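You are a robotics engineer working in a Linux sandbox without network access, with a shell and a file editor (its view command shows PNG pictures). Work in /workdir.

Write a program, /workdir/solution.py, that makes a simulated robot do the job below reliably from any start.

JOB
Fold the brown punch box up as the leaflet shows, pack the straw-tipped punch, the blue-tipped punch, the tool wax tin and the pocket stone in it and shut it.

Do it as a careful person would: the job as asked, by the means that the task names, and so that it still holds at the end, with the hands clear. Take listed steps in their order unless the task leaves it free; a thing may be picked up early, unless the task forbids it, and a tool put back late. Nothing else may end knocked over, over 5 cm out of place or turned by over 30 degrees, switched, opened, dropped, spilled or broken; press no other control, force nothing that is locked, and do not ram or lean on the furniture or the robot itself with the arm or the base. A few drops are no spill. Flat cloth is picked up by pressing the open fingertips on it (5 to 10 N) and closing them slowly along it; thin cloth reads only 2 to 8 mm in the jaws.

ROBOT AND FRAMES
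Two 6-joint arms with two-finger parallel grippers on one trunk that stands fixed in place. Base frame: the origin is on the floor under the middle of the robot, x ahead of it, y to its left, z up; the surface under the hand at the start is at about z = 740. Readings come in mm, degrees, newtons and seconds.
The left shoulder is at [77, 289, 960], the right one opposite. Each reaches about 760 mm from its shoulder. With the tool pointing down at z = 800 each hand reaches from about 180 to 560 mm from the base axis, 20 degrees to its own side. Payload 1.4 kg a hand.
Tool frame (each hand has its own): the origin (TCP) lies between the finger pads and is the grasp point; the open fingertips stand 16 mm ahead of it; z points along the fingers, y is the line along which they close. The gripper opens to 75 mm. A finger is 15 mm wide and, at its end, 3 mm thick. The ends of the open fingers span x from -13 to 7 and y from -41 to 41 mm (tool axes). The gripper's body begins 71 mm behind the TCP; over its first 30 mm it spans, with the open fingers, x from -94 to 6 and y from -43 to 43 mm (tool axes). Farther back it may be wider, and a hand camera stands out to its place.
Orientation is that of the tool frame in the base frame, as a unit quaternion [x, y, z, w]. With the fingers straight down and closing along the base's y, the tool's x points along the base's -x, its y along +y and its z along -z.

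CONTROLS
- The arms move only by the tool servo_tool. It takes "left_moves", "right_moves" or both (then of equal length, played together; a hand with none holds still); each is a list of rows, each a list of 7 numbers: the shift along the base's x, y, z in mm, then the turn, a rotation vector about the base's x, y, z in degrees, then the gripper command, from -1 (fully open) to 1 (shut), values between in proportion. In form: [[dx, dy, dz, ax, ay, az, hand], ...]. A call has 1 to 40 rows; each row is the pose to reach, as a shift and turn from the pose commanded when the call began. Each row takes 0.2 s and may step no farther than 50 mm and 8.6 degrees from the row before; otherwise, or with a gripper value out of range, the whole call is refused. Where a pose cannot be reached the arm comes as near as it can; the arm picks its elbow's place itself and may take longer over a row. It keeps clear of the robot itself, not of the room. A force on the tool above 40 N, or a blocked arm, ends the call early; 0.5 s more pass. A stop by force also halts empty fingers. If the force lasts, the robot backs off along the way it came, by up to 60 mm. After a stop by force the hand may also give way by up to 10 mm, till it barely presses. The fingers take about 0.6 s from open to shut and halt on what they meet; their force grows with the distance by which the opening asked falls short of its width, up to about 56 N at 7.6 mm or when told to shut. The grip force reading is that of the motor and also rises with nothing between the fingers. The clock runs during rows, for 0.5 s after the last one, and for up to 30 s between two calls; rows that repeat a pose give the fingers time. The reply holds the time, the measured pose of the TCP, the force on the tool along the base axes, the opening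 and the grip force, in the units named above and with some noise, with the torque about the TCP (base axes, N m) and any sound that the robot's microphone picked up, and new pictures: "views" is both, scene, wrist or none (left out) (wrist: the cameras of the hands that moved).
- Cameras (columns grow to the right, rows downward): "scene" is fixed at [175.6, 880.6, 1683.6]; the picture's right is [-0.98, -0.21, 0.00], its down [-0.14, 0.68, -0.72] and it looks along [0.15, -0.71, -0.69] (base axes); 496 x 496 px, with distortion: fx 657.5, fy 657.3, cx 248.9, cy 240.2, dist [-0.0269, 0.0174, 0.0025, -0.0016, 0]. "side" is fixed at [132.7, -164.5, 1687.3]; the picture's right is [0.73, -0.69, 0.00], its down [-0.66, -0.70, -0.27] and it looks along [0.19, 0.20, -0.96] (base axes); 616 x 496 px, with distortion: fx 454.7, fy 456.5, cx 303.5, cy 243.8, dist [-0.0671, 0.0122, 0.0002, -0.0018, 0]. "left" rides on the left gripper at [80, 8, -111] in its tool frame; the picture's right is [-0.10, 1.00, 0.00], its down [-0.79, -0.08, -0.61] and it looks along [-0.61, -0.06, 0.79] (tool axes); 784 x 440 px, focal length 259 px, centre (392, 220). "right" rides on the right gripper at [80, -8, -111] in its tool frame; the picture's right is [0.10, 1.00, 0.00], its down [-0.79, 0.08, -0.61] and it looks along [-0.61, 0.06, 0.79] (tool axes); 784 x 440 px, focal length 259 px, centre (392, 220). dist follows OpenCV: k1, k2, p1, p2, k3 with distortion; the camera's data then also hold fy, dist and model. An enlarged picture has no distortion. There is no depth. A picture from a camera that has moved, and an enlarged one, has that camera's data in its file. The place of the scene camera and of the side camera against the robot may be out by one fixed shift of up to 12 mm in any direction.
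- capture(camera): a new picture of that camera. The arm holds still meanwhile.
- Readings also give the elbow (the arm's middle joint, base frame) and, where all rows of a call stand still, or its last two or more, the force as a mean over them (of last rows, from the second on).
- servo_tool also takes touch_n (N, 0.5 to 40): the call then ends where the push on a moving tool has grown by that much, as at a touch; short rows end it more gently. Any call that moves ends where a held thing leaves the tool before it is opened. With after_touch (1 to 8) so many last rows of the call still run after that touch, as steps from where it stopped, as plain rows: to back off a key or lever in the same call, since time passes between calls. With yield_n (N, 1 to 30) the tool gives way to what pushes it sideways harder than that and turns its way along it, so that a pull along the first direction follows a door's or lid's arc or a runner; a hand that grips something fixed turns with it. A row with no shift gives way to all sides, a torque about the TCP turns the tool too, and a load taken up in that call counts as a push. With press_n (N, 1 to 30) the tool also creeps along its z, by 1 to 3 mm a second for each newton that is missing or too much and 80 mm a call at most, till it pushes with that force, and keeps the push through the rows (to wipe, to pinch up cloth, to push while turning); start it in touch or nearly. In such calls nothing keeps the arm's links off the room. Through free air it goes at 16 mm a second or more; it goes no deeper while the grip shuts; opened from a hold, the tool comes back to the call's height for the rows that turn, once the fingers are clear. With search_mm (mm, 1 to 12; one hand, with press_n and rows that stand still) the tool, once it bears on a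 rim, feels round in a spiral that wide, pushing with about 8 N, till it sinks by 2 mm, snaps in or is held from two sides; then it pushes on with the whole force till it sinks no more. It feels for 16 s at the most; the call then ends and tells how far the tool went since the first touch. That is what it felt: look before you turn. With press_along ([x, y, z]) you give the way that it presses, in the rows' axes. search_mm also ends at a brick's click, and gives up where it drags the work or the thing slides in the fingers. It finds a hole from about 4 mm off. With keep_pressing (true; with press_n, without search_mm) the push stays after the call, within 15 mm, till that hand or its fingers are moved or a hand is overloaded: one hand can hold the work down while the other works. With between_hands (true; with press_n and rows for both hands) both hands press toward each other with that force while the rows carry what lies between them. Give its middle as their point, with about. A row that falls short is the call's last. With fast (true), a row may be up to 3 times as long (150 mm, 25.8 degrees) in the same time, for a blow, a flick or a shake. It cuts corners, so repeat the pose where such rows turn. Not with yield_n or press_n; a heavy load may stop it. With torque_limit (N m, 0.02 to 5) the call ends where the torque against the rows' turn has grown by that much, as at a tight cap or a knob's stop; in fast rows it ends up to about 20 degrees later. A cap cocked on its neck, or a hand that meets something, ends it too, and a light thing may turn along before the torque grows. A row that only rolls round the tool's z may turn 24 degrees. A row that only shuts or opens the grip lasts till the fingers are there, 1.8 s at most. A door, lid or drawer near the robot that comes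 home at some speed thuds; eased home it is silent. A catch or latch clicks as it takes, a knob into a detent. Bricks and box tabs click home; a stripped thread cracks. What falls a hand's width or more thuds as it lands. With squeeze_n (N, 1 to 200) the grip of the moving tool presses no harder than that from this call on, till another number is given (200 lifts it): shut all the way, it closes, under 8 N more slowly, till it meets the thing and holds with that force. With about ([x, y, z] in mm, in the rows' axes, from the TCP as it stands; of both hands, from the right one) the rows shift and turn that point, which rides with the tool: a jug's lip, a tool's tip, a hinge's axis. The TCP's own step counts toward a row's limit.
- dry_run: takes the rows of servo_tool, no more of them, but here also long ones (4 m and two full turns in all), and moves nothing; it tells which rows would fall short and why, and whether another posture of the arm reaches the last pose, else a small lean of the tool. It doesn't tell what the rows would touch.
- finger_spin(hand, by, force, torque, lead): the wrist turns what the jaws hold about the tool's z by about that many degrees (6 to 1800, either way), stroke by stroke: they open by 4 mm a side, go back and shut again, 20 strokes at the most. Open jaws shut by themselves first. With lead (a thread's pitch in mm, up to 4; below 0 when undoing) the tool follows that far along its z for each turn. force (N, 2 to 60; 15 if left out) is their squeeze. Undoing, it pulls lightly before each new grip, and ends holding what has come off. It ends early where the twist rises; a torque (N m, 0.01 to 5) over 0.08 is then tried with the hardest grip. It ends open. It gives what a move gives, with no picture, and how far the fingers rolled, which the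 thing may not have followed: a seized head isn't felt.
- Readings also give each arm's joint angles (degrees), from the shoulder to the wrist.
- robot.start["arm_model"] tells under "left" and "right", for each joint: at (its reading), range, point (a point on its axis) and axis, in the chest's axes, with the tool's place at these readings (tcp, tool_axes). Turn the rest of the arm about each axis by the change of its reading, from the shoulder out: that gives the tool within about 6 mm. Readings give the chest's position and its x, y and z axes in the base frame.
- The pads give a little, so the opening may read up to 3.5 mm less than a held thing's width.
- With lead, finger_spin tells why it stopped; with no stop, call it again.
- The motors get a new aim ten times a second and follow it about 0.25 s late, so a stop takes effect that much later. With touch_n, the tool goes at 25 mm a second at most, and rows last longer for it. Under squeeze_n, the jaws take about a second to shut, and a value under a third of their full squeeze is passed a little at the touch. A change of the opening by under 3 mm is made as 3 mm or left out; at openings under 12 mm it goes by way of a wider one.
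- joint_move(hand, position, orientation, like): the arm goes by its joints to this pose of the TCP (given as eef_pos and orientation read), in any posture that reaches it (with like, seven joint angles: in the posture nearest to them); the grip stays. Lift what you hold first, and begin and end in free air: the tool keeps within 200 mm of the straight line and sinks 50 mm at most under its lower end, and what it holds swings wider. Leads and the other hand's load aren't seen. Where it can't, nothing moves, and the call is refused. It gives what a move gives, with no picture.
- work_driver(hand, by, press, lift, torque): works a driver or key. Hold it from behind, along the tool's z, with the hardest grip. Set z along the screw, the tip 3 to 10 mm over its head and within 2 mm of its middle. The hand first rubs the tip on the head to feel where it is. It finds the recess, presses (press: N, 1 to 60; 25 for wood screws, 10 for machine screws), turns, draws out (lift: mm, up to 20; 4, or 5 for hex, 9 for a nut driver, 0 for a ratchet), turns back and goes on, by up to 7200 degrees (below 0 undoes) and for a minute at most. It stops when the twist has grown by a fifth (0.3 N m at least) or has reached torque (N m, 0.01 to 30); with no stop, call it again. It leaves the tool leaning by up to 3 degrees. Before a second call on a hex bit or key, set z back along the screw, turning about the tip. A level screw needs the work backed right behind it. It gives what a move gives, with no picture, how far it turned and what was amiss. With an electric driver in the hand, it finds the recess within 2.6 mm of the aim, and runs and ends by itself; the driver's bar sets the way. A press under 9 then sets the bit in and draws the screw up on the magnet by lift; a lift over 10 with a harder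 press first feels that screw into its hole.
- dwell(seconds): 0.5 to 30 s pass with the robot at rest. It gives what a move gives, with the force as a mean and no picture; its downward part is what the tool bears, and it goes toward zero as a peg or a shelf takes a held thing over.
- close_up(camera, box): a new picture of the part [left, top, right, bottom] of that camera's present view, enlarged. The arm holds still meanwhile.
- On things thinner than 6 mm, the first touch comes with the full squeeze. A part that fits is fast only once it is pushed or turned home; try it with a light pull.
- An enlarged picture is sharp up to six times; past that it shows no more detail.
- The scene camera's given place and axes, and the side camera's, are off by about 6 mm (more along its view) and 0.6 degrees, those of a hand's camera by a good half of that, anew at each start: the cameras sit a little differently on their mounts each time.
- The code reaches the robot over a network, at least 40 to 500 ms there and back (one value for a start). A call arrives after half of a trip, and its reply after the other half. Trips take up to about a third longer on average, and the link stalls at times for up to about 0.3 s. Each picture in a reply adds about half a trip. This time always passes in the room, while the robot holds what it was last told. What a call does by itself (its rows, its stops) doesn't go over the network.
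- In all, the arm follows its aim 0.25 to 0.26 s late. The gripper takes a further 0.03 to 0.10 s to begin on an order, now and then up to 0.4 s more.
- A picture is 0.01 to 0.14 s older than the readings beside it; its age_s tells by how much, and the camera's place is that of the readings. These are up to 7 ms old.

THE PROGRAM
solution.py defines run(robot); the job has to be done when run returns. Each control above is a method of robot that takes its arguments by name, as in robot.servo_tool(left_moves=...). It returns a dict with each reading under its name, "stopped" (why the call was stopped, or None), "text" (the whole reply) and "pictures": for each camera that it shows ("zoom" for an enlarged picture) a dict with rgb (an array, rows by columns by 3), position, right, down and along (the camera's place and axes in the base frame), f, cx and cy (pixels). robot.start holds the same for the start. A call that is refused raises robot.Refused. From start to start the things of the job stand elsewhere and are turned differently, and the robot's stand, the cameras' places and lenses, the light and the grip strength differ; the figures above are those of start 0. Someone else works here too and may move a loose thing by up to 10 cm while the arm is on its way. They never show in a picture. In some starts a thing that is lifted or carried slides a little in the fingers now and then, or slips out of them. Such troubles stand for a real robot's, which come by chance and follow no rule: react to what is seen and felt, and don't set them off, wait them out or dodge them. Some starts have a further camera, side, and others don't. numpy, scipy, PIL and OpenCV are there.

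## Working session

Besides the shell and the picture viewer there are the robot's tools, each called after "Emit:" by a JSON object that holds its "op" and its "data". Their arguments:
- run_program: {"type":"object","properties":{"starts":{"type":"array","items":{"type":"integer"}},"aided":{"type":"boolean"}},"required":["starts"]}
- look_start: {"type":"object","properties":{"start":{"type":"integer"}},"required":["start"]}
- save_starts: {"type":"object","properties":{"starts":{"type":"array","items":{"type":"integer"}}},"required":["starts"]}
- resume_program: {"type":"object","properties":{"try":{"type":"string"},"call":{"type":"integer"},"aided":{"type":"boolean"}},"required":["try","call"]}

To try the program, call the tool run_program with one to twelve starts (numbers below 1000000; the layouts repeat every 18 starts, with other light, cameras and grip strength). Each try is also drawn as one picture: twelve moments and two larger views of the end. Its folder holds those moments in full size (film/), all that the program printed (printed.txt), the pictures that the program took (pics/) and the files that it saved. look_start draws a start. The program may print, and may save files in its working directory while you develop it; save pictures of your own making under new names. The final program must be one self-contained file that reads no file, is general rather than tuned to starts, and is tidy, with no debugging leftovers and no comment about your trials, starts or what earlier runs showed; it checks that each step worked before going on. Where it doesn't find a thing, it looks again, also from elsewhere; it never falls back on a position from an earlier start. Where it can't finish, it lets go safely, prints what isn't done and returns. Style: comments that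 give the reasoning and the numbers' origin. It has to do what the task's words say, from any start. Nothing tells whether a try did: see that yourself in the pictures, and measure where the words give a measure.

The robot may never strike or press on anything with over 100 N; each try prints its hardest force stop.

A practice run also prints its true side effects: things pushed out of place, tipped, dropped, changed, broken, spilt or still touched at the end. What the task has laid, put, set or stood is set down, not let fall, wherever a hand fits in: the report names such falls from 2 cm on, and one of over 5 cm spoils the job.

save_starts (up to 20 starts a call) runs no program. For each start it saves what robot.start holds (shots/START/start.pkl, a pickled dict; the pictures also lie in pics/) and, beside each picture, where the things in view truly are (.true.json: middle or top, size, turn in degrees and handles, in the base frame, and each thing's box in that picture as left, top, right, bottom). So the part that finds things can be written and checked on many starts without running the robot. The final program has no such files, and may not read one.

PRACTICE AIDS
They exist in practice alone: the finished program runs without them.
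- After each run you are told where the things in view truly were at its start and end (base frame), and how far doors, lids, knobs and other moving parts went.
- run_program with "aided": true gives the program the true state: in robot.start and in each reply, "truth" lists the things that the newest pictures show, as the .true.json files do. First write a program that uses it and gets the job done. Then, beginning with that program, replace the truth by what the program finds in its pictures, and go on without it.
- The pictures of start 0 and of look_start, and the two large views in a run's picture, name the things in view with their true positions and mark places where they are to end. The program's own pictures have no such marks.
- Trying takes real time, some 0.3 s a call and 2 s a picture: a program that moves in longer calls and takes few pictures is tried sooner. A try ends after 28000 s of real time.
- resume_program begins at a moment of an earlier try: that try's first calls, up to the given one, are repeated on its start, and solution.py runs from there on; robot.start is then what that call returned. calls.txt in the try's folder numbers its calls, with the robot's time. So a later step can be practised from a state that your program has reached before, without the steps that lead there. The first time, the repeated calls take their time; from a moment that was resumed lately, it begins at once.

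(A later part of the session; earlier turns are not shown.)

```bash
cd /workdir; ls; ls dev; cat solution.py; cat dev/lib2.py
```

```text
dev
pics
runs
shots
solution.py
start0
__pycache__
blank.png
c1.py
flat.py
geom.py
k1.py
k2.py
k3.py
k4.py
kin.py
last.sh
lib0.py
lib1.py
lib2.py
m1.png
m2.png
mont.py
pr.sh
r1.py
r2.py
r3.py
r4.py
reach.py
st2.py
st3.py
st4.py
state
summ.py
top.py
util.py
import sys; sys.path.insert(0,'/workdir/dev')
from st4 import *
def run(robot):
    b=Bot(robot); B=b.box
    pack(b); b.look(); b.mark('packed')
    shut1(b); b.mark('over')
import sys,os; sys.path.insert(0,'/workdir/dev')
import numpy as np, pickle
from kin import *
from util import proj
np.set_printoptions(suppress=True,linewidth=200,precision=1)
def Rx(a): return rv([np.radians(a),0,0])
def Ry(a): return rv([0,np.radians(a),0])
def Rz(a): return rv([0,0,np.radians(a)])
def turn(ax,a): return rv(np.asarray(ax,float)*np.radians(a))
DOWN=np.diag([-1.,1,-1]); TIP=np.array([.5,0,16.]); HS=('left','right'); OTHER={'left':'right','right':'left'}
X,Y,UP=np.eye(3); Z=np.zeros(3); TABLE=740.
SHORT=1; KP=np.array([80,80,80,10,10,10.])
def att(yaw=0,lean=0,toward=Y):
    """hand leaning by lean degrees toward a level direction"""
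    return turn(np.cross(UP,toward),lean)@Rz(yaw)@DOWN
def arc(out,a): return np.asarray(out)*np.cos(np.radians(a))+UP*np.sin(np.radians(a))
def az(d): return np.degrees(np.arctan2(d[1],d[0]))
def dirn(a): return np.array([np.cos(np.radians(a)),np.sin(np.radians(a)),0])
def wrap(a,p=360): return (a+p/2)%p-p/2
HINGE={'left side':('',(0,76.5),(0,1)),'right side':('',(0,-76.5),(0,-1)),
 'left front ear':('left side',(-60.5,99),(-1,0)),'right front ear':('right side',(-60.5,-99),(-1,0)),
 'left back ear':('left side',(61,99),(1,0)),'right back ear':('right side',(61,-99),(1,0)),
 'front wall':('',(-64,0),(-1,0)),'wall top':('front wall',(-109.1,0),(-1,0)),'inner wall':('wall top',(-115.8,0),(-1,0)),
 'back wall':('',(64.3,0),(1,0)),'lid':('back wall',(109.4,0),(1,0)),'lid flap':('lid',(227.9,0),(1,0)),
 'left lid wing':('lid',(170,71.8),(0,1)),'right lid wing':('lid',(170,-71.8),(0,-1))}
class Box:
    def __init__(s): s.c=np.array([0,0,TABLE+1.5]); s.yaw=0; s.a={k:0. for k in HINGE}; s.tilt=0
    def frame(s,n,**over):
        if n=='': return Rz(s.yaw),s.c
        par,p,d=HINGE[n]; R,t=s.frame(par,**over); p=np.r_[p,0.]; r=turn(np.cross(np.r_[d,0.],UP),over.get(n.replace(' ','_'),s.a[n]))
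        return R@r,t+R@(p-r@p)
    def at(s,n,u,v,w=0,**over):
        R,t=s.frame(n,**over); return R@[u,v,w]+t
    def hinge(s,n):
        par,p,d=HINGE[n]; R,t=s.frame(par); return R@np.r_[p,0]+t,R@np.r_[d,0]
    def __str__(s): return f"box {s.c[:2]} yaw {s.yaw:.0f} tilt {s.tilt} "+' '.join(f"{''.join(w[0] for w in k.split())}={v:.0f}" for k,v in s.a.items() if abs(v)>.6 and not(SHORT and ("front" in k or "side" in k or k in("wall top","inner wall"))))
class Bot:
    def __init__(s,robot):
        s.r=robot; s.last=robot.start; import glob; num=lambda f:np.array(os.path.basename(f)[:-4].split('_'),float); f=min(glob.glob('/workdir/dev/state/*.pkl'),key=lambda f:np.abs(num(f)-num(s.key())).sum())
        if s.last['time_s']>0: s.__dict__.update(pickle.load(open(f,'rb'))); s.read(s.last); return
        am=robot.start['arm_model']; s.n=0; s.cams={k:dict(v) for k,v in robot.start['pictures'].items()}
        for v in s.cams.values(): v['shape']=v.pop('rgb').shape
        s.K={h:Kin(am[h],np.array([0,0,960.])) for h in HS}
        s.dq={'left':np.array([-0.83,1.83,-1.77,2.5,0.14,2.05]),'right':np.array([0.66,-1.27,2.24,-3.37,0.88,-1.52])}
        s.off={'left':np.array([0,3,3.5]),'right':np.zeros(3)}
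        s.qc={h:s.q(h) for h in HS}; s.qd=dict(s.qc); s.F={h:Z for h in HS}; s.grip={h:75. for h in HS}
        s.box=Box(); s.items={}; s.read(s.last)
    def key(s): return '/workdir/dev/state/%.1f_%.1f_%.1f.pkl'%(s.last['time_s'],s.last['left_eef_pos'][0],s.last['right_eef_pos'][0])
    def mark(s,tag):
        s.call('dwell',seconds=.5); pickle.dump({k:v for k,v in s.__dict__.items() if k not in('r','last')},open(s.key(),'wb')); print('MARK',tag,'call',s.n)
    def read(s,r):
        for t in r.get('truth',[]):
            n=t['name'].replace('brown punch box','').strip()
            if n=='': s.box.c=np.r_[t['centre'][:2],TABLE+1.5]; s.box.yaw=wrap(t['yaw']+90); s.box.tilt=t['tilt']
            elif n in HINGE: s.box.a[n]=t['now']
            elif 'centre' in t: s.items[n]=t
    def q(s,h): return s.K[h].ik(np.array(s.last[h+'_eef_pos']),Rot.from_quat(s.last[h+'_orientation']).as_matrix(),np.array(s.last[h+'_joint angles'])[J6],False)[0]
    def tip(s,h,q=None):
        p,R=s.K[h].fk((s.q(h) if q is None else q)+s.dq[h]); return p+R@TIP+s.off[h],R
    def aim(s,h): return s.tip(h,s.qd[h])
    def call(s,name,**k):
        r=getattr(s.r,name)(**k); s.n+=1
        if 'left_eef_pos' in r: s.last=r
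        ex=[l for l in r['text'].split('\n') if l and not l.startswith(('left_','right_','chest','time','stop')) and 'joints allow' not in l and 'picture' not in l and '.png' not in l and l!='taken' and 'times;' not in l]
        if ex: print('  !!',s.n,name,ex)
        s.read(r); return r
    def force(s,h): return np.array(s.last[h+'_wrist_force'],float)
    def path(s,step=30,rstep=7,hold=1,opts={},**hands):
        """waypoint: (tip,R,opening,force exerted); None keeps"""
        hands={h:v for h,v in hands.items()}
        n=max(len(v) for v in hands.values())
        rows={h:[] for h in hands}; cur={h:(*s.aim(h),s.grip[h],s.F[h]) for h in hands}; q={h:s.qd[h] for h in hands}
        for i in range(n):
            tg={}
            for h,v in hands.items():
                w=list(v[min(i,len(v)-1)])+[None]*4
                tg[h]=tuple(cur[h][j] if w[j] is None else (np.array(w[j],float) if j in(0,3) else w[j]) for j in range(4))
            m=max(max(np.linalg.norm(tg[h][0]-cur[h][0])/step,np.degrees(np.linalg.norm(lg(tg[h][1]@cur[h][1].T)))/rstep,np.linalg.norm(tg[h][3]-cur[h][3])/2.5,abs(tg[h][2]-cur[h][2])/25) for h in hands)
            m=max(1,int(np.ceil(m-1e-3)))
            for h in hands:
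                v=lg(tg[h][1]@cur[h][1].T)
                for k in range(1,m+1):
                    R=rv(v*k/m)@cur[h][1]; pt=cur[h][0]+(tg[h][0]-cur[h][0])*k/m-s.off[h]
                    for it in range(30):
                        p=pt-R@TIP; qq,e=s.K[h].ik(p,R,q[h]+s.dq[h],False); qq=qq-s.dq[h]
                        if e<1 and qq[3]<84.5: break
                        rad=np.r_[(pt-s.K[h].pt[0])[:2],0]; R=turn(np.cross(rad,UP)/np.linalg.norm(rad),3 if e>=1 else max(.3,(qq[3]-84.3)*.4))@R
                    q[h]=qq
                    F=cur[h][3]+(tg[h][3]-cur[h][3])*k/m; J=s.K[h].fk(qq,True)[2]
                    qq=qq+np.degrees(J.T@np.r_[F,np.cross(R@TIP,F)]/1000/KP)
                    lo,hi=s.K[h].rng.T
                    if e>1 or (qq<lo+1).any() or (qq>hi-1).any(): raise RuntimeError(f'unreachable {h} wp {i} {p} {qq} {e}')
                    rows[h].append((qq,cur[h][2]+(tg[h][2]-cur[h][2])*k/m))
            cur=tg
        for h in hands: s.qd[h]=q[h]; s.F[h]=cur[h][3]
        for h in hands: rows[h]+=[rows[h][-1]]*hold
        N=len(next(iter(rows.values())))
        for a in range(0,N,40):
            k={}
            for h in hands:
                p0,R0=s.K[h].fk(s.qc[h]); ch=rows[h][a:a+40]; k[h+'_moves']=[]
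                for qq,g in ch:
                    p,R=s.K[h].fk(qq); k[h+'_moves'].append([*map(float,p-p0),*map(float,np.degrees(lg(R@R0.T))),float(1-2*g/75)])
                s.qc[h]=ch[-1][0]; s.grip[h]=ch[-1][1]
            r=s.call('servo_tool',**k,**opts)
            ex=[l for l in r['text'].split('\n') if not l.startswith(('left_','right_','chest','time')) and 'joints allow' not in l and not l.startswith('stop')]
            if r['stopped'] or 'out of reach' in r['text']:
                for h in HS: s.qc[h]=s.qd[h]=s.q(h); s.F[h]=Z
                s.show('stop'); print(s.q('left'),s.q('right'),r['left_torque'],r['right_torque']); s.look()
                raise RuntimeError('STOP '+str(r['stopped']))
        return r
    def go(s,h,*w,**k): return s.path(**{h:list(w)},**k)
    def settle(s,h,n=2):
        want=s.aim(h)[0]
        for i in range(n):
            e=want-s.tip(h)[0]
            if np.linalg.norm(e)<1.5: break
            s.go(h,(s.aim(h)[0]+e*.8,))
        return s.aim(h)[0]-want
    def over(s,h,p,R,g=None,z=130):
        a=s.aim(h)[0]; z=TABLE+z
        s.go(h,(None,None,None,Z),(np.r_[a[:2],max(a[2],z)],),(np.r_[p[:2],max(p[2],z)],R,g),(p,))
    def show(s,tag='',hs=HS):
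        print(s.n,tag,' | '.join(f"{h[0]} {s.tip(h)[0]-TABLE*UP} lag {s.aim(h)[0]-s.tip(h)[0]} F {s.force(h)} o {s.last[h+'_opening']}" for h in hs))
    def look(s,tag='',P=None,half=130,cam='scene'):
        p=s.cams[cam]; P=s.box.c+20*UP if P is None else np.array(P,float); c=proj(p,P); h=half*p['f']/np.linalg.norm(P-p['position'])
        H,W=p['shape'][:2]; hx=h*W/H; c=np.clip(c,[hx,h],[W-hx,H-h])
        s.call('close_up',camera=cam,box=[int(c[0]-hx),int(c[1]-h),int(c[0]+hx),int(c[1]+h)]); print('  T',s.n,tag,s.box)
    def cap(s,h,tag=''):
        s.call('capture',camera=h); print('  T',s.n,tag,s.box)
```

```bash
cd /workdir; cat dev/st2.py; cat dev/st3.py
```

```text
from lib2 import *
def P3(x,y,z=0): return np.array([x,y,TABLE+z])
def flat(p,z): return np.r_[p[:2],TABLE+z]
def carry(b,h,name,to,yaw_to=None):
    t=b.items[name]; c=np.array(t['centre'],float); yaw=wrap(t['yaw'],180) if 'tin' not in name else 0; w=t['size'][1]
    b.over(h,flat(c,45),att(yaw),w+24); e=b.settle(h)
    b.go(h,(flat(c,3)+e,),step=12); b.go(h,(None,None,0),hold=5,opts=dict(squeeze_n=20))
    b.go(h,(flat(c,35)+e,),(flat(to,35),att(yaw if yaw_to is None else yaw_to)),step=20); e=b.settle(h)
    b.go(h,(flat(to,2)+e,),step=8); b.go(h,(None,None,w+20),hold=3,opts=dict(squeeze_n=200)); b.go(h,(flat(to,80),))
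def drag(b,c,yaw):
    B=b.box; pts={'left':(0,90),'right':(0,-90)}
    R={h:att(0,25,Y*np.sign(pts[h][1])) for h in HS}
    for h in HS: b.over(h,B.at('',*pts[h],15),R[h],0)
    b.path(**{h:[(B.at('',*pts[h],1),),(None,None,None,-6*UP)] for h in HS},step=8)
    for it in range(3):
        d=np.r_[c-B.c[:2],0]; dy=wrap(yaw-B.yaw)
        if np.linalg.norm(d)<4 and abs(dy)<1.5: break
        a={h:b.aim(h)[0] for h in HS}
        b.path(**{h:[(B.c+d*k+Rz(dy*k)@(a[h]-B.c),) for k in(.33,.66,1)] for h in HS},step=10); b.cap('right','drag')
    b.path(**{h:[(b.tip(h)[0],None,None,-4*UP),(None,None,None,Z),(b.tip(h)[0]+30*UP,)] for h in HS},step=10); b.cap('right','dragged')
def pin(b,h,p,toward,lean=35,F=18,yaw=None):
    yaw=wrap(az(toward)-90,180) if yaw is None else yaw
    b.over(h,flat(p,55),att(yaw,lean,toward),0,z=100); b.go(h,(flat(p,12),),(flat(p,2),),(None,None,None,-F*UP),step=12)
def unpin(b,h):
    p=b.tip(h)[0]; b.go(h,(p,None,None,-6*UP),(None,None,None,Z),(p+70*UP,),step=15)
def pry(b,h,name,L,T,top=26,N=12):
    """friction lift of the free edge"""
    g=OTHER[h]; H,out=b.box.hinge(name); H=flat(H,0); yaw=wrap(az(out)-90,180); F0=b.F[g]
    b.over(h,H+out*(L+12)+20*UP,att(yaw),0,z=70)
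    b.path(**{h:[(H+out*(L+10)+UP,),(H+out*(L+10),None,None,-2*UP),(H+out*(L+3),),(None,None,None,-2*UP-N*out)],g:[(),(),(),(None,None,None,F0+out*N*.6)]},step=8)
    p0=b.tip(h)[0]
    def W(a,T): return (H+out*3+L*arc(out,a),None,None,-N*arc(out,a)+T*arc(out,a+90))
    b.go(h,W(0,0),W(4,T*.5),W(10,T*.9),step=max(2,L/25)); F=T; last=0; log=[]
    for i in range(12):
        p=b.tip(h)[0]; a=np.degrees(np.arcsin(np.clip((p[2]-p0[2]-1)/L,-1,1))); log.append(round(float(a),1))
        if a>top or (p0-p)@out>L*(1-np.cos(np.radians(a)))+15: break
        if i: F+=np.clip((3-(a-last))*T*.04,-.5,.6)
        last=a; b.go(h,W(a+4,F),step=max(1.5,L/30))
    b.call('dwell',seconds=2); b.cap(h,f'pry {log} F={F:.1f}')
    p=b.tip(h)[0]
    b.path(**{h:[(flat(H+out*(L+20),p[2]-TABLE+3),None,None,Z)],g:[(None,None,None,F0)]},step=12); b.cap(h,'pried')
def swing(b,h,H,out,a0,a1,r,F,lean,da=15,Fmax=13,step=6):
    yaw=wrap(az(out)-90,180); T=F
    for a in list(np.arange(a0,a1,da))+[a1,a1]:
        b.go(h,(H+r*arc(out,a)+4*arc(out,a-90),att(yaw,lean(a),out),None,F*arc(out,a+90)),step=step)
        p=b.tip(h)[0]-H; act=(np.degrees(np.arctan2(p[2],p@out))+60)%360-60+np.degrees(4/r)
        F=float(np.clip(F+.2*r*np.radians(a-act),T*.6,Fmax))
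    return F,act
def scoop(b,h,name,L,T):
    H,out=b.box.hinge(name); yaw=wrap(az(out)-90,180); G=flat(H,0)
    b.go(h,(G+out*(L+22)+25*UP,att(yaw,52,out),0),step=15)
    b.go(h,(G+out*(L+12),None,None,-2*UP),(G+out*(L-6),None,None,-2*UP-3*out),(None,None,None,-2*UP-8*out),step=8); b.show('under',[h])
    b.go(h,*[(G+(L-7)*arc(out,a),None,None,-R*arc(out,a)+t*T*arc(out,a+90)) for a,R,t in((12,7.5,.7),(25,4.5,1),(38,2,1))],step=max(4,L/11)); b.cap(h,'scooped')
def side(b,name,top=152):
    B=b.box; H,out=B.hinge(name); h='left' if out[1]>0 else 'right'; g=OTHER[h]
    pin(b,g,B.c-out*12,-out)
    for k in range(4):
        if B.a[name]<4: pry(b,h,name,44.5,5.5)
        if B.a[name]>=4:
            scoop(b,h,name,44.5,5)
            if B.a[name]>20: break
            b.over(h,flat(H+out*70,25),None,z=40); B.a[name]=0
    H,out=B.hinge(name); lean=lambda a:np.interp(a,[40,90,150],[52,35,15])
    print(swing(b,h,H,out,55,top,35,4.5,lean)); b.call('dwell',seconds=5); b.cap(h,'over')
    yaw=wrap(az(out)-90,180)
    b.go(h,*[(H+38*arc(out,a)+4*arc(out,a-90),att(yaw,lean(a),out),None,Z) for a in np.arange(top-5,55,-12)],step=10); b.cap(h,'rest')
    b.go(h,(flat(H+out*50,90),)); unpin(b,g)
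def ear(b,name,top=152):
    B=b.box; H,d=B.hinge(name); inw=-B.hinge(HINGE[name][0])[1]; h='left' if inw[1]<0 else 'right'; g=OTHER[h]
    d=np.r_[d[:2],0]; d/=np.linalg.norm(d); sg=np.sign(np.cross(d,inw)[2]); H=flat(H,24)
    phi0=wrap(az(d)+sg*90)-sg*90
    pin(b,g,B.c+inw*42-d*20,inw,38,12)
    J1=az(H-[60,300 if h=='left' else -300,0])
    def W(a,z=0,r=33):
        ph=phi0+sg*a; return (H+dirn(ph)*r+z*UP,att(np.clip(ph,J1-108,J1+108)))
    a=B.a[name]; p,R=W(a,45)
    b.over(h,p,att(0),40,z=90); b.go(h,(None,att(np.clip(phi0+sg*a,J1-108,J1+108)/2)),(None,R)); b.go(h,W(a),step=12); b.go(h,(None,None,0),hold=4,opts=dict(squeeze_n=25)); b.cap(h,'pinched')
    b.go(h,*[W(x) for x in np.linspace(a,top,16)],step=8); b.call('dwell',seconds=3); b.cap(h,'over'); b.show('',[h])
    b.go(h,*[W(x) for x in np.linspace(top,92,6)],step=8); b.go(h,(None,None,24),hold=3,opts=dict(squeeze_n=200)); b.go(h,W(92,60),step=15); b.cap(h,'rest')
    b.go(h,(flat(H-inw*40,130),att(0))); unpin(b,g)
from st2 import *
def J1(h,p): return az(p-[60,300 if h=='left' else -300,0])
def turnbox(b,h,name,c,yaw):
    B=b.box; H,out=B.hinge(name); y0=wrap(az(out)-90,180); R=att(y0,90-B.a[name],out); v=np.sign(HINGE[name][1][1])
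    p=B.at(name,0,v*100)
    b.over(h,p+45*UP,R,36,z=100); e=b.settle(h); b.go(h,(p+e,),step=12); b.go(h,(None,None,0),hold=4,opts=dict(squeeze_n=25)); b.cap(h,'pinched')
    for it in range(2):
        p,R=b.aim(h); d=np.r_[c-B.c[:2],0]; dy=wrap(yaw-B.yaw); m=B.at('',52,0); d=d+(Rz(dy)-np.eye(3))@(m-B.c)
        b.go(h,*[(m+d*k+Rz(dy*k)@(p-m),Rz(dy*k)@R) for k in np.linspace(0,1,9 if it==0 else 2)[1:]],step=15,hold=2); b.cap(h,'turned')
    b.go(h,(None,None,25),hold=3,opts=dict(squeeze_n=200)); b.go(h,(b.aim(h)[0]+80*UP,)); b.cap(h,'free')
def ear(b,name,top=145,F=1.8):
    B=b.box; side=HINGE[name][0]; su,sv=HINGE[name][2][0],np.sign(HINGE[name][1][1]); u0=HINGE[name][1][0]
    H,d=B.hinge(name); inw=-B.hinge(side)[1]; h='left' if d[1]>0 else 'right'; key=name.replace(' ','_')
    sg=np.sign(np.cross(d,inw)[2]); j=J1(h,H); mid=az(d)+sg*90; phi0=j+wrap(mid-j,180)-sg*90
    def W(a,w=-5,z=0,f=0):
        R,t=B.frame(name,**{key:a})
        return (B.at(name,u0+su*36,sv*101,w,**{key:a})+z*UP,att(np.clip(phi0+sg*a,j-100,j+100)),0,f*R[:,2])
    a=B.a[name]; p,R=W(a,-16,45)[:2]
    b.over(h,p,R,0,z=80); b.go(h,W(a,-16),step=15)
    b.go(h,*[W(x,f=F) for x in np.linspace(a,top,12)],step=8); b.call('dwell',seconds=2); b.cap(h,'over'); b.show('',[h])
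    b.go(h,*[W(x,-8) for x in np.linspace(top,70,6)],W(70,-8,55),step=10); b.cap(h,'rest')
def front1(b):
    B=b.box; h='right'; name='front wall'
    pin(b,'left',B.at('',0,0),Y,30,16)
    for k in range(4):
        if B.a[name]<4: pry(b,h,name,93,2.8,top=24,N=7)
        if B.a[name]>=2.5:
            scoop(b,h,name,93,2.6)
            if B.a[name]>15: break
            b.over(h,B.at('',-190,0,25),None,z=40); B.a[name]=0
def front2(b):
    B=b.box; h='right'; H,out=B.hinge('front wall'); yaw=wrap(az(out)-90,180)
    def W(fw,sg,lean,F,g=0,s=30,w=-4):
        o=dict(front_wall=fw,wall_top=sg/2,inner_wall=sg/2); R,t=B.frame('inner wall',**o)
        return (B.at('inner wall',-115.8-s,0,w,**o)+out*g/2,att(yaw,lean,out),g,F*R[:,2])
    b.go(h,W(45,14,50,2.6),W(60,14,45,2.6),W(75,14,40,2.6),W(90,14,35,3),step=8); b.cap(h,'up')
    b.go(h,W(90,30,30,5),W(90,50,25,6),W(90,70,18,6),W(90,90,10,6,w=-2),step=6,hold=3); b.cap(h,'level'); b.show('',[h]); b.look()
    b.go(h,W(90,95,5,6,44,w=-2),step=6,hold=3); b.cap(h,'open'); b.show('',[h])
    for sg,g in ((110,42),(125,38),(140,30)):
        p,R,g,F=W(90,sg,0,6,g,w=-2); b.go(h,(p,R,g,-7*UP),step=4,hold=3); b.cap(h,f'down {sg}'); b.show('',[h])
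    b.go(h,(B.at('',-60.6,0,14),None,0,-3*UP),step=3,hold=5,opts=dict(squeeze_n=40)); print([l for l in b.last['text'].split(chr(10)) if 'sound' in l or 'click' in l]); b.cap(h,'shut'); b.show('',[h]); b.look()
    b.go(h,(None,None,30,Z),hold=4,opts=dict(squeeze_n=200)); b.cap(h,'released'); b.go(h,(b.aim(h)[0]+70*UP,)); b.cap(h,'free'); b.look()

def pry(b,h,name,L,T,top=26,N=12,curl=0,da=4):
    g=OTHER[h]; H,out=b.box.hinge(name); H=flat(H,0); yaw=wrap(az(out)-90,180); F0=b.F[g]
    b.over(h,H+out*(L+12)+20*UP,att(yaw),0,z=70)
    b.path(**{h:[(H+out*(L+10)+UP,),(H+out*(L+10),None,None,-2*UP),(H+out*(L+3),),(None,None,None,-2*UP-N*out)],g:[(),(),(),(None,None,None,F0+out*N*.6)]},step=8)
    p0=b.tip(h)[0]; R=lambda a:L*(1-curl*(a/45)**2)
    def W(a,T): return (H+out*3+R(a)*arc(out,a),None,None,-N*np.interp(a,[15,35],[1,.45 if curl else 1])*arc(out,a)+T*arc(out,a+90))
    b.go(h,W(0,0),W(4,T*.5),W(10,T*.9),step=max(2,L/25)); F=T; last=0; log=[]
    for i in range(14):
        p=b.tip(h)[0]; z=p[2]-p0[2]-1; x=L-(p0-p)@out; a=np.degrees(np.arctan2(z,x)); log.append((round(float(a)),round(float(np.hypot(x,z)))))
        if a>top or np.hypot(x,z)<R(a)-15: break
        if i: F+=np.clip((da-1-(a-last))*T*.04,-.5,.6)
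        last=a; b.go(h,W(a+da,F),step=max(1.5,L/30))
    b.call('dwell',seconds=2); b.cap(h,f'pry {log} F={F:.1f}')
    p=b.tip(h)[0]
    b.path(**{h:[(flat(H+out*(L+20),p[2]-TABLE+3),None,None,Z)],g:[(None,None,None,F0)]},step=12); b.cap(h,'pried')
def front1(b):
    B=b.box; h='right'; name='front wall'
    pin(b,'left',B.at('',0,0),Y,30,16)
    pry(b,h,name,93,2.8,top=42,N=7,curl=.08,da=6)
    scoop(b,h,name,90,2.6)

def scoop(b,h,name,L,T):
    H,out=b.box.hinge(name); yaw=wrap(az(out)-90,180); G=flat(H,0)
    b.go(h,(G+out*(L+22)+25*UP,att(yaw,52,out),0),step=15); b.show('',[h]); print(b.q(h))
    b.go(h,(G+out*(L+12),None,None,-2*UP),step=8); b.show('',[h])
    b.go(h,(G+out*(L-6),None,None,-2*UP-3*out),step=8); b.show('',[h]); b.cap(h)
    b.go(h,(None,None,None,-2*UP-5*out),step=8); b.show('under',[h])
    b.go(h,*[(G+(L-7)*arc(out,a),None,None,-R*arc(out,a)+t*T*arc(out,a+90)) for a,R,t in((12,4.5,.7),(25,3,1),(38,1.5,1))],step=max(4,L/11)); b.cap(h,'scooped')
def front1(b):
    B=b.box; h='right'; name='front wall'
    pin(b,'left',B.at('',0,0),Y,30,16)
    pry(b,h,name,93,2.8,top=42,N=7,curl=.04,da=6); b.mark('pried')
    scoop(b,h,name,90,2.6)
def scoop(b,h,name,L,T,z=4,depth=10):
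    H,out=b.box.hinge(name); yaw=wrap(az(out)-90,180); G=flat(H,0)
    b.go(h,(G+out*(L+22)+25*UP,att(yaw,52,out),0),step=15)
    b.go(h,(G+out*(L+12)+z*UP,),(G+out*(L-depth)+z*UP,None,None,-1.5*out),step=6); b.show('under',[h])
    b.go(h,*[(G+(L-depth)*arc(out,a),None,None,-R*arc(out,a)+t*T*arc(out,a+90)) for a,R,t in((12,2.5,.7),(25,2,1),(38,1,1))],step=max(4,L/11)); b.cap(h,'scooped')
def swing(b,h,H,out,a0,a1,r,F,lean,da=15,Fmax=16,step=6):
    yaw=wrap(az(out)-90,180); T=F
    for a in list(np.arange(a0,a1,da))+[a1]*6:
        w=np.interp(a,[100,150],[4,1.5])
        b.go(h,(H+r*arc(out,a)+w*arc(out,a-90),att(yaw,lean(a),out),None,F*arc(out,a+90)),step=step)
        p=b.tip(h)[0]-H; act=(np.degrees(np.arctan2(p[2],p@out))+60)%360-60+np.degrees(w/r)
        if act>a1-1.5: break
        F=float(np.clip(F+.3*r*np.radians(a-act),T*.6,Fmax))
    return F,act,np.hypot(p[2],p@out)
def side(b,name,top=159):
    B=b.box; H,out=B.hinge(name); h='left' if out[1]>0 else 'right'; g=OTHER[h]
    pin(b,g,B.c-out*12,-out)
    for k in range(4):
        if B.a[name]<4: pry(b,h,name,44.5,5.5)
        if B.a[name]>=4:
            scoop(b,h,name,44.5,5,z=2.5,depth=8)
            if B.a[name]>20: break
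            b.over(h,flat(H+out*70,25),None,z=40); B.a[name]=0
    H,out=B.hinge(name); lean=lambda a:np.interp(a,[40,90,150],[52,35,15])
    print(swing(b,h,H,out,55,top,35,4.5,lean)); b.call('dwell',seconds=3); b.cap(h,'over')
    yaw=wrap(az(out)-90,180)
    b.go(h,*[(H+38*arc(out,a)+4*arc(out,a-90),att(yaw,lean(a),out),None,Z) for a in np.arange(top-5,55,-12)],step=10); b.cap(h,'rest')
    b.go(h,(flat(H+out*50,90),)); unpin(b,g)
def nudge(b,h,name):
    B=b.box; H,out=B.hinge(name); j=J1(h,H); yaw=j+wrap(az(out)+90-j,180)
    yaw=np.clip(-90 if h=='right' else 90,j-100,j+100); p=H+B.frame('')[0][:,0]*-25
    b.over(h,flat(p+out*32,30),att(yaw),0,z=80); b.go(h,(flat(p+out*6,30),),(None,None,None,-4*out),step=6,hold=3); b.cap(h,'nudge')
    b.go(h,(flat(p+out*25,30),None,None,Z),(flat(p+out*25,80),),step=15); b.cap(h,'nudged')
def ears(b):
    B=b.box
    b.go('right',(flat(B.at('',-120,0),130),att(0)))
    pin(b,'right',B.at('',-85,0),-Y,25,12)
    ear(b,'right back ear'); ear(b,'left back ear')
    unpin(b,'right'); pin(b,'left',B.at('',100,0),Y,25,12)
    ear(b,'right front ear'); ear(b,'left front ear'); nudge(b,'right','left side'); nudge(b,'right','right side'); b.look(); b.go('right',(flat(B.at('',-170,0),110),att(0))); unpin(b,'left')
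def ear(b,name,top=145,F=1.8):
    B=b.box; side=HINGE[name][0]; out=B.hinge(side)[1]; h='left' if out[1]>0 else 'right'
    su,sv=HINGE[name][2][0],np.sign(HINGE[name][1][1]); H=B.at('',HINGE[name][1][0],sv*76.5); d=B.frame('')[0][:,0]*su; near=d[0]<0
    def W(a,w=4,z=0,f=0):
        e=d*np.cos(np.radians(a))-out*np.sin(np.radians(a)); n=-d*np.sin(np.radians(a))-out*np.cos(np.radians(a))
        zz=np.interp(a,[50,110],[12,27]); lean=np.interp(a,[50,110],[25,8]); tilt=np.interp(a,[60,110],[14,0]) if near else 0
        ww=w+(np.interp(a,[40,70,110,145],[0,8,12,6]) if near else np.interp(a,[20,90,145],[0,3,4]))
        return (flat(H+e*34-n*ww,zz+z),Ry(tilt)@att(wrap(az(out)-90,180),lean,out),0,f*n)
    a=min(B.a[name],0)-10; p,R=W(a,16,50)[:2]
    b.over(h,p,R,0,z=90); b.go(h,W(a,16),step=15)
    b.go(h,*[W(x,f=F) for x in np.linspace(a,top,14)],step=8); b.call('dwell',seconds=2); b.cap(h,'over'); b.show('',[h])
    b.go(h,*[W(x,8) for x in np.linspace(top,70,6)],W(70,8,60),step=10); b.cap(h,'rest')
def nudge(b,name):
    B=b.box; H,out=B.hinge(name); h='left' if out[1]>0 else 'right'
    b.over(h,flat(H+out*32,28),att(wrap(az(out)-90,180),30,out),0,z=80); b.go(h,(flat(H+out*6,28),),(None,None,None,-4.5*out),step=6,hold=3); b.cap(h,'nudge')
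    b.go(h,(flat(H+out*25,28),None,None,Z),(flat(H+out*25,80),),step=15); b.cap(h,'nudged')
def ears(b):
    B=b.box
    for s in ('left','right'):
        H,out=B.hinge(s+' side'); g='right' if out[1]>0 else 'left'
        pin(b,g,B.c-out*12,-out,F=12)
        ear(b,s+' front ear'); ear(b,s+' back ear'); nudge(b,s+' side'); unpin(b,g)
def ear(b,name,top=143,F=1.6):
    B=b.box; side=HINGE[name][0]; out=B.hinge(side)[1]
    su,sv=HINGE[name][2][0],np.sign(HINGE[name][1][1]); H=B.at('',HINGE[name][1][0],sv*76.5); d=B.frame('')[0][:,0]*su; far=out[0]>0
    h='left' if d[1]>0 else 'right'; sg=np.sign(np.cross(d,-out)[2]); j=J1(h,H); phi0=j+wrap(az(d)+sg*90-j,180)-sg*90
    lv=(out*.53+d*.85) if far else (out+d)*.707
    def W(a,w=4,z=0,f=0):
        e=d*np.cos(np.radians(a))-out*np.sin(np.radians(a)); n=-d*np.sin(np.radians(a))-out*np.cos(np.radians(a))
        return (flat(H+e*37-n*w,np.interp(a,[30,70],[14,27])+z),att(np.clip(phi0+sg*a,j-98,j+98),np.interp(a,[60,110],[22,3]),lv),0,f*n)
    a=min(B.a[name],0)-10; p,R=W(a,16,50)[:2]
    b.over(h,p,R,0,z=90); b.go(h,W(a,16),step=15)
    b.go(h,*[W(x,f=F) for x in np.linspace(a,top,16)],step=8); b.call('dwell',seconds=2); b.cap(h,'over'); b.show('',[h])
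    b.go(h,*[W(x,8) for x in np.linspace(top,70,6)],W(70,8,60),step=10); b.cap(h,'rest')
def nudge(b,h,name):
    B=b.box; H,out=B.hinge(name); j=J1(h,H); d=B.frame('')[0][:,0]*(1 if h=='left' else -1)
    R=att(np.clip(az(d),j-98,j+98),15,(out*.53+d*.85) if out[0]>0 else (out+d)*.707); p=H+d*20
    b.over(h,flat(p+out*32,30),R,0,z=80); b.go(h,(flat(p+out*6,30),),(None,None,None,-3*out),step=6,hold=3); b.cap(h,'nudge')
    b.go(h,(flat(p+out*25,30),None,None,Z),(flat(p+out*25,80),),step=15); b.cap(h,'nudged')
def ears(b):
    B=b.box
    b.go('right',(flat(B.at('',-120,0),130),att(0)))
    pin(b,'right',B.at('',-80,0),-Y,25,14)
    ear(b,'right back ear'); ear(b,'left back ear')
    unpin(b,'right'); pin(b,'left',B.at('',80,0),Y,25,14)
    ear(b,'right front ear'); ear(b,'left front ear');  b.go('right',(flat(B.at('',-120,0),110),att(0))); unpin(b,'left')
    pin(b,'left',B.at('',0,0),Y,30,16)
    nudge(b,'right','left side'); nudge(b,'right','right side'); b.go('right',(flat(B.at('',-170,0),110),att(0)))
def sounds(b): return [l for l in b.last['text'].split('\n') if 'sound' in l or 'click' in l or 'heard' in l]
def front2(b):
    B=b.box; h='right'; H,out=B.hinge('front wall'); yaw=wrap(az(out)-90,180)
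    def W(fw,t1,t2,lean,F,g,s=29,w=-3,Fi=0):
        o=dict(front_wall=fw,wall_top=t1,inner_wall=t2); R,t=B.frame('inner wall',**o)
        return (B.at('inner wall',-115.8-s,0,w,**o)+arc(out,-lean)*(g/2+1.5*(g>0)),att(yaw,lean,out),g,F*R[:,2]-Fi*out)
    b.go(h,W(45,6,6,48,2.6,0),W(55,6,6,42,2.6,21),W(65,6,6,38,2.6,42),W(90,6,6,35,3,42),step=6); b.cap(h,'up')
    b.go(h,W(90,25,12,32,4,42),W(90,50,12,28,4,42,Fi=1),W(90,78,12,22,4,42,w=-2,Fi=2),step=6,hold=3); b.cap(h,'level'); b.show('',[h]); b.look()
    def D(z,lean,g,Fd): return (B.at('',-65.5,0,z-1.5)-arc(out,-lean)*g/2,att(yaw,lean,out),g,-Fd*UP-3*out)
    for a in ((32,12,39,7),(28,4,36,9),(24,0,36,9)):
        b.go(h,D(*a),step=4,hold=3); b.cap(h,f'down {a}'); b.show('',[h])
    unpin(b,'left'); b.go(h,(b.tip(h)[0],None,None,-1*UP)); b.cap(h,'unpinned')
    b.call('servo_tool',right_moves=[[0,0,0,0,0,0,1]]*6,squeeze_n=200); b.grip[h]=0; b.cap(h,'shut'); b.show('',[h]); print(sorted(k for k in b.last if 'left' not in k and 'right' not in k))
    b.call('dwell',seconds=1); b.cap(h,'shut')
    b.go(h,(None,None,None,-12*UP),hold=4); b.cap(h,'pressed'); b.show('',[h]); b.go(h,(None,None,None,Z))
    b.go(h,(None,None,30,Z),hold=4); b.cap(h,'released'); b.go(h,(b.aim(h)[0]+50*UP,)); b.cap(h,'free')
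    b.go(h,(B.at('',-59,0,60),None,0),(B.at('',-59,0,48),),(None,None,None,-8*UP),hold=3,step=8); b.cap(h,'top8'); b.go(h,(None,None,None,-18*UP),hold=3); b.cap(h,'top18'); b.show('',[h])
    b.go(h,(None,None,None,Z),(B.at('',-59,0,100),)); b.cap(h,'free')
def unpin(b,h):
    p,R=b.tip(h); b.go(h,(p,None,None,-6*UP),(None,None,None,Z),(p-R[:,2]*85,),step=15)
def unpin(b,h):
    p,R=b.tip(h); R2=turn(np.cross(UP,-R[:,2]*[1,1,0])/np.hypot(*R[:2,2]),7)@R
    b.go(h,(p,R2,None,-6*UP),(p+3*UP,None,None,Z),(p-R[:,2]*85,),step=15)
```

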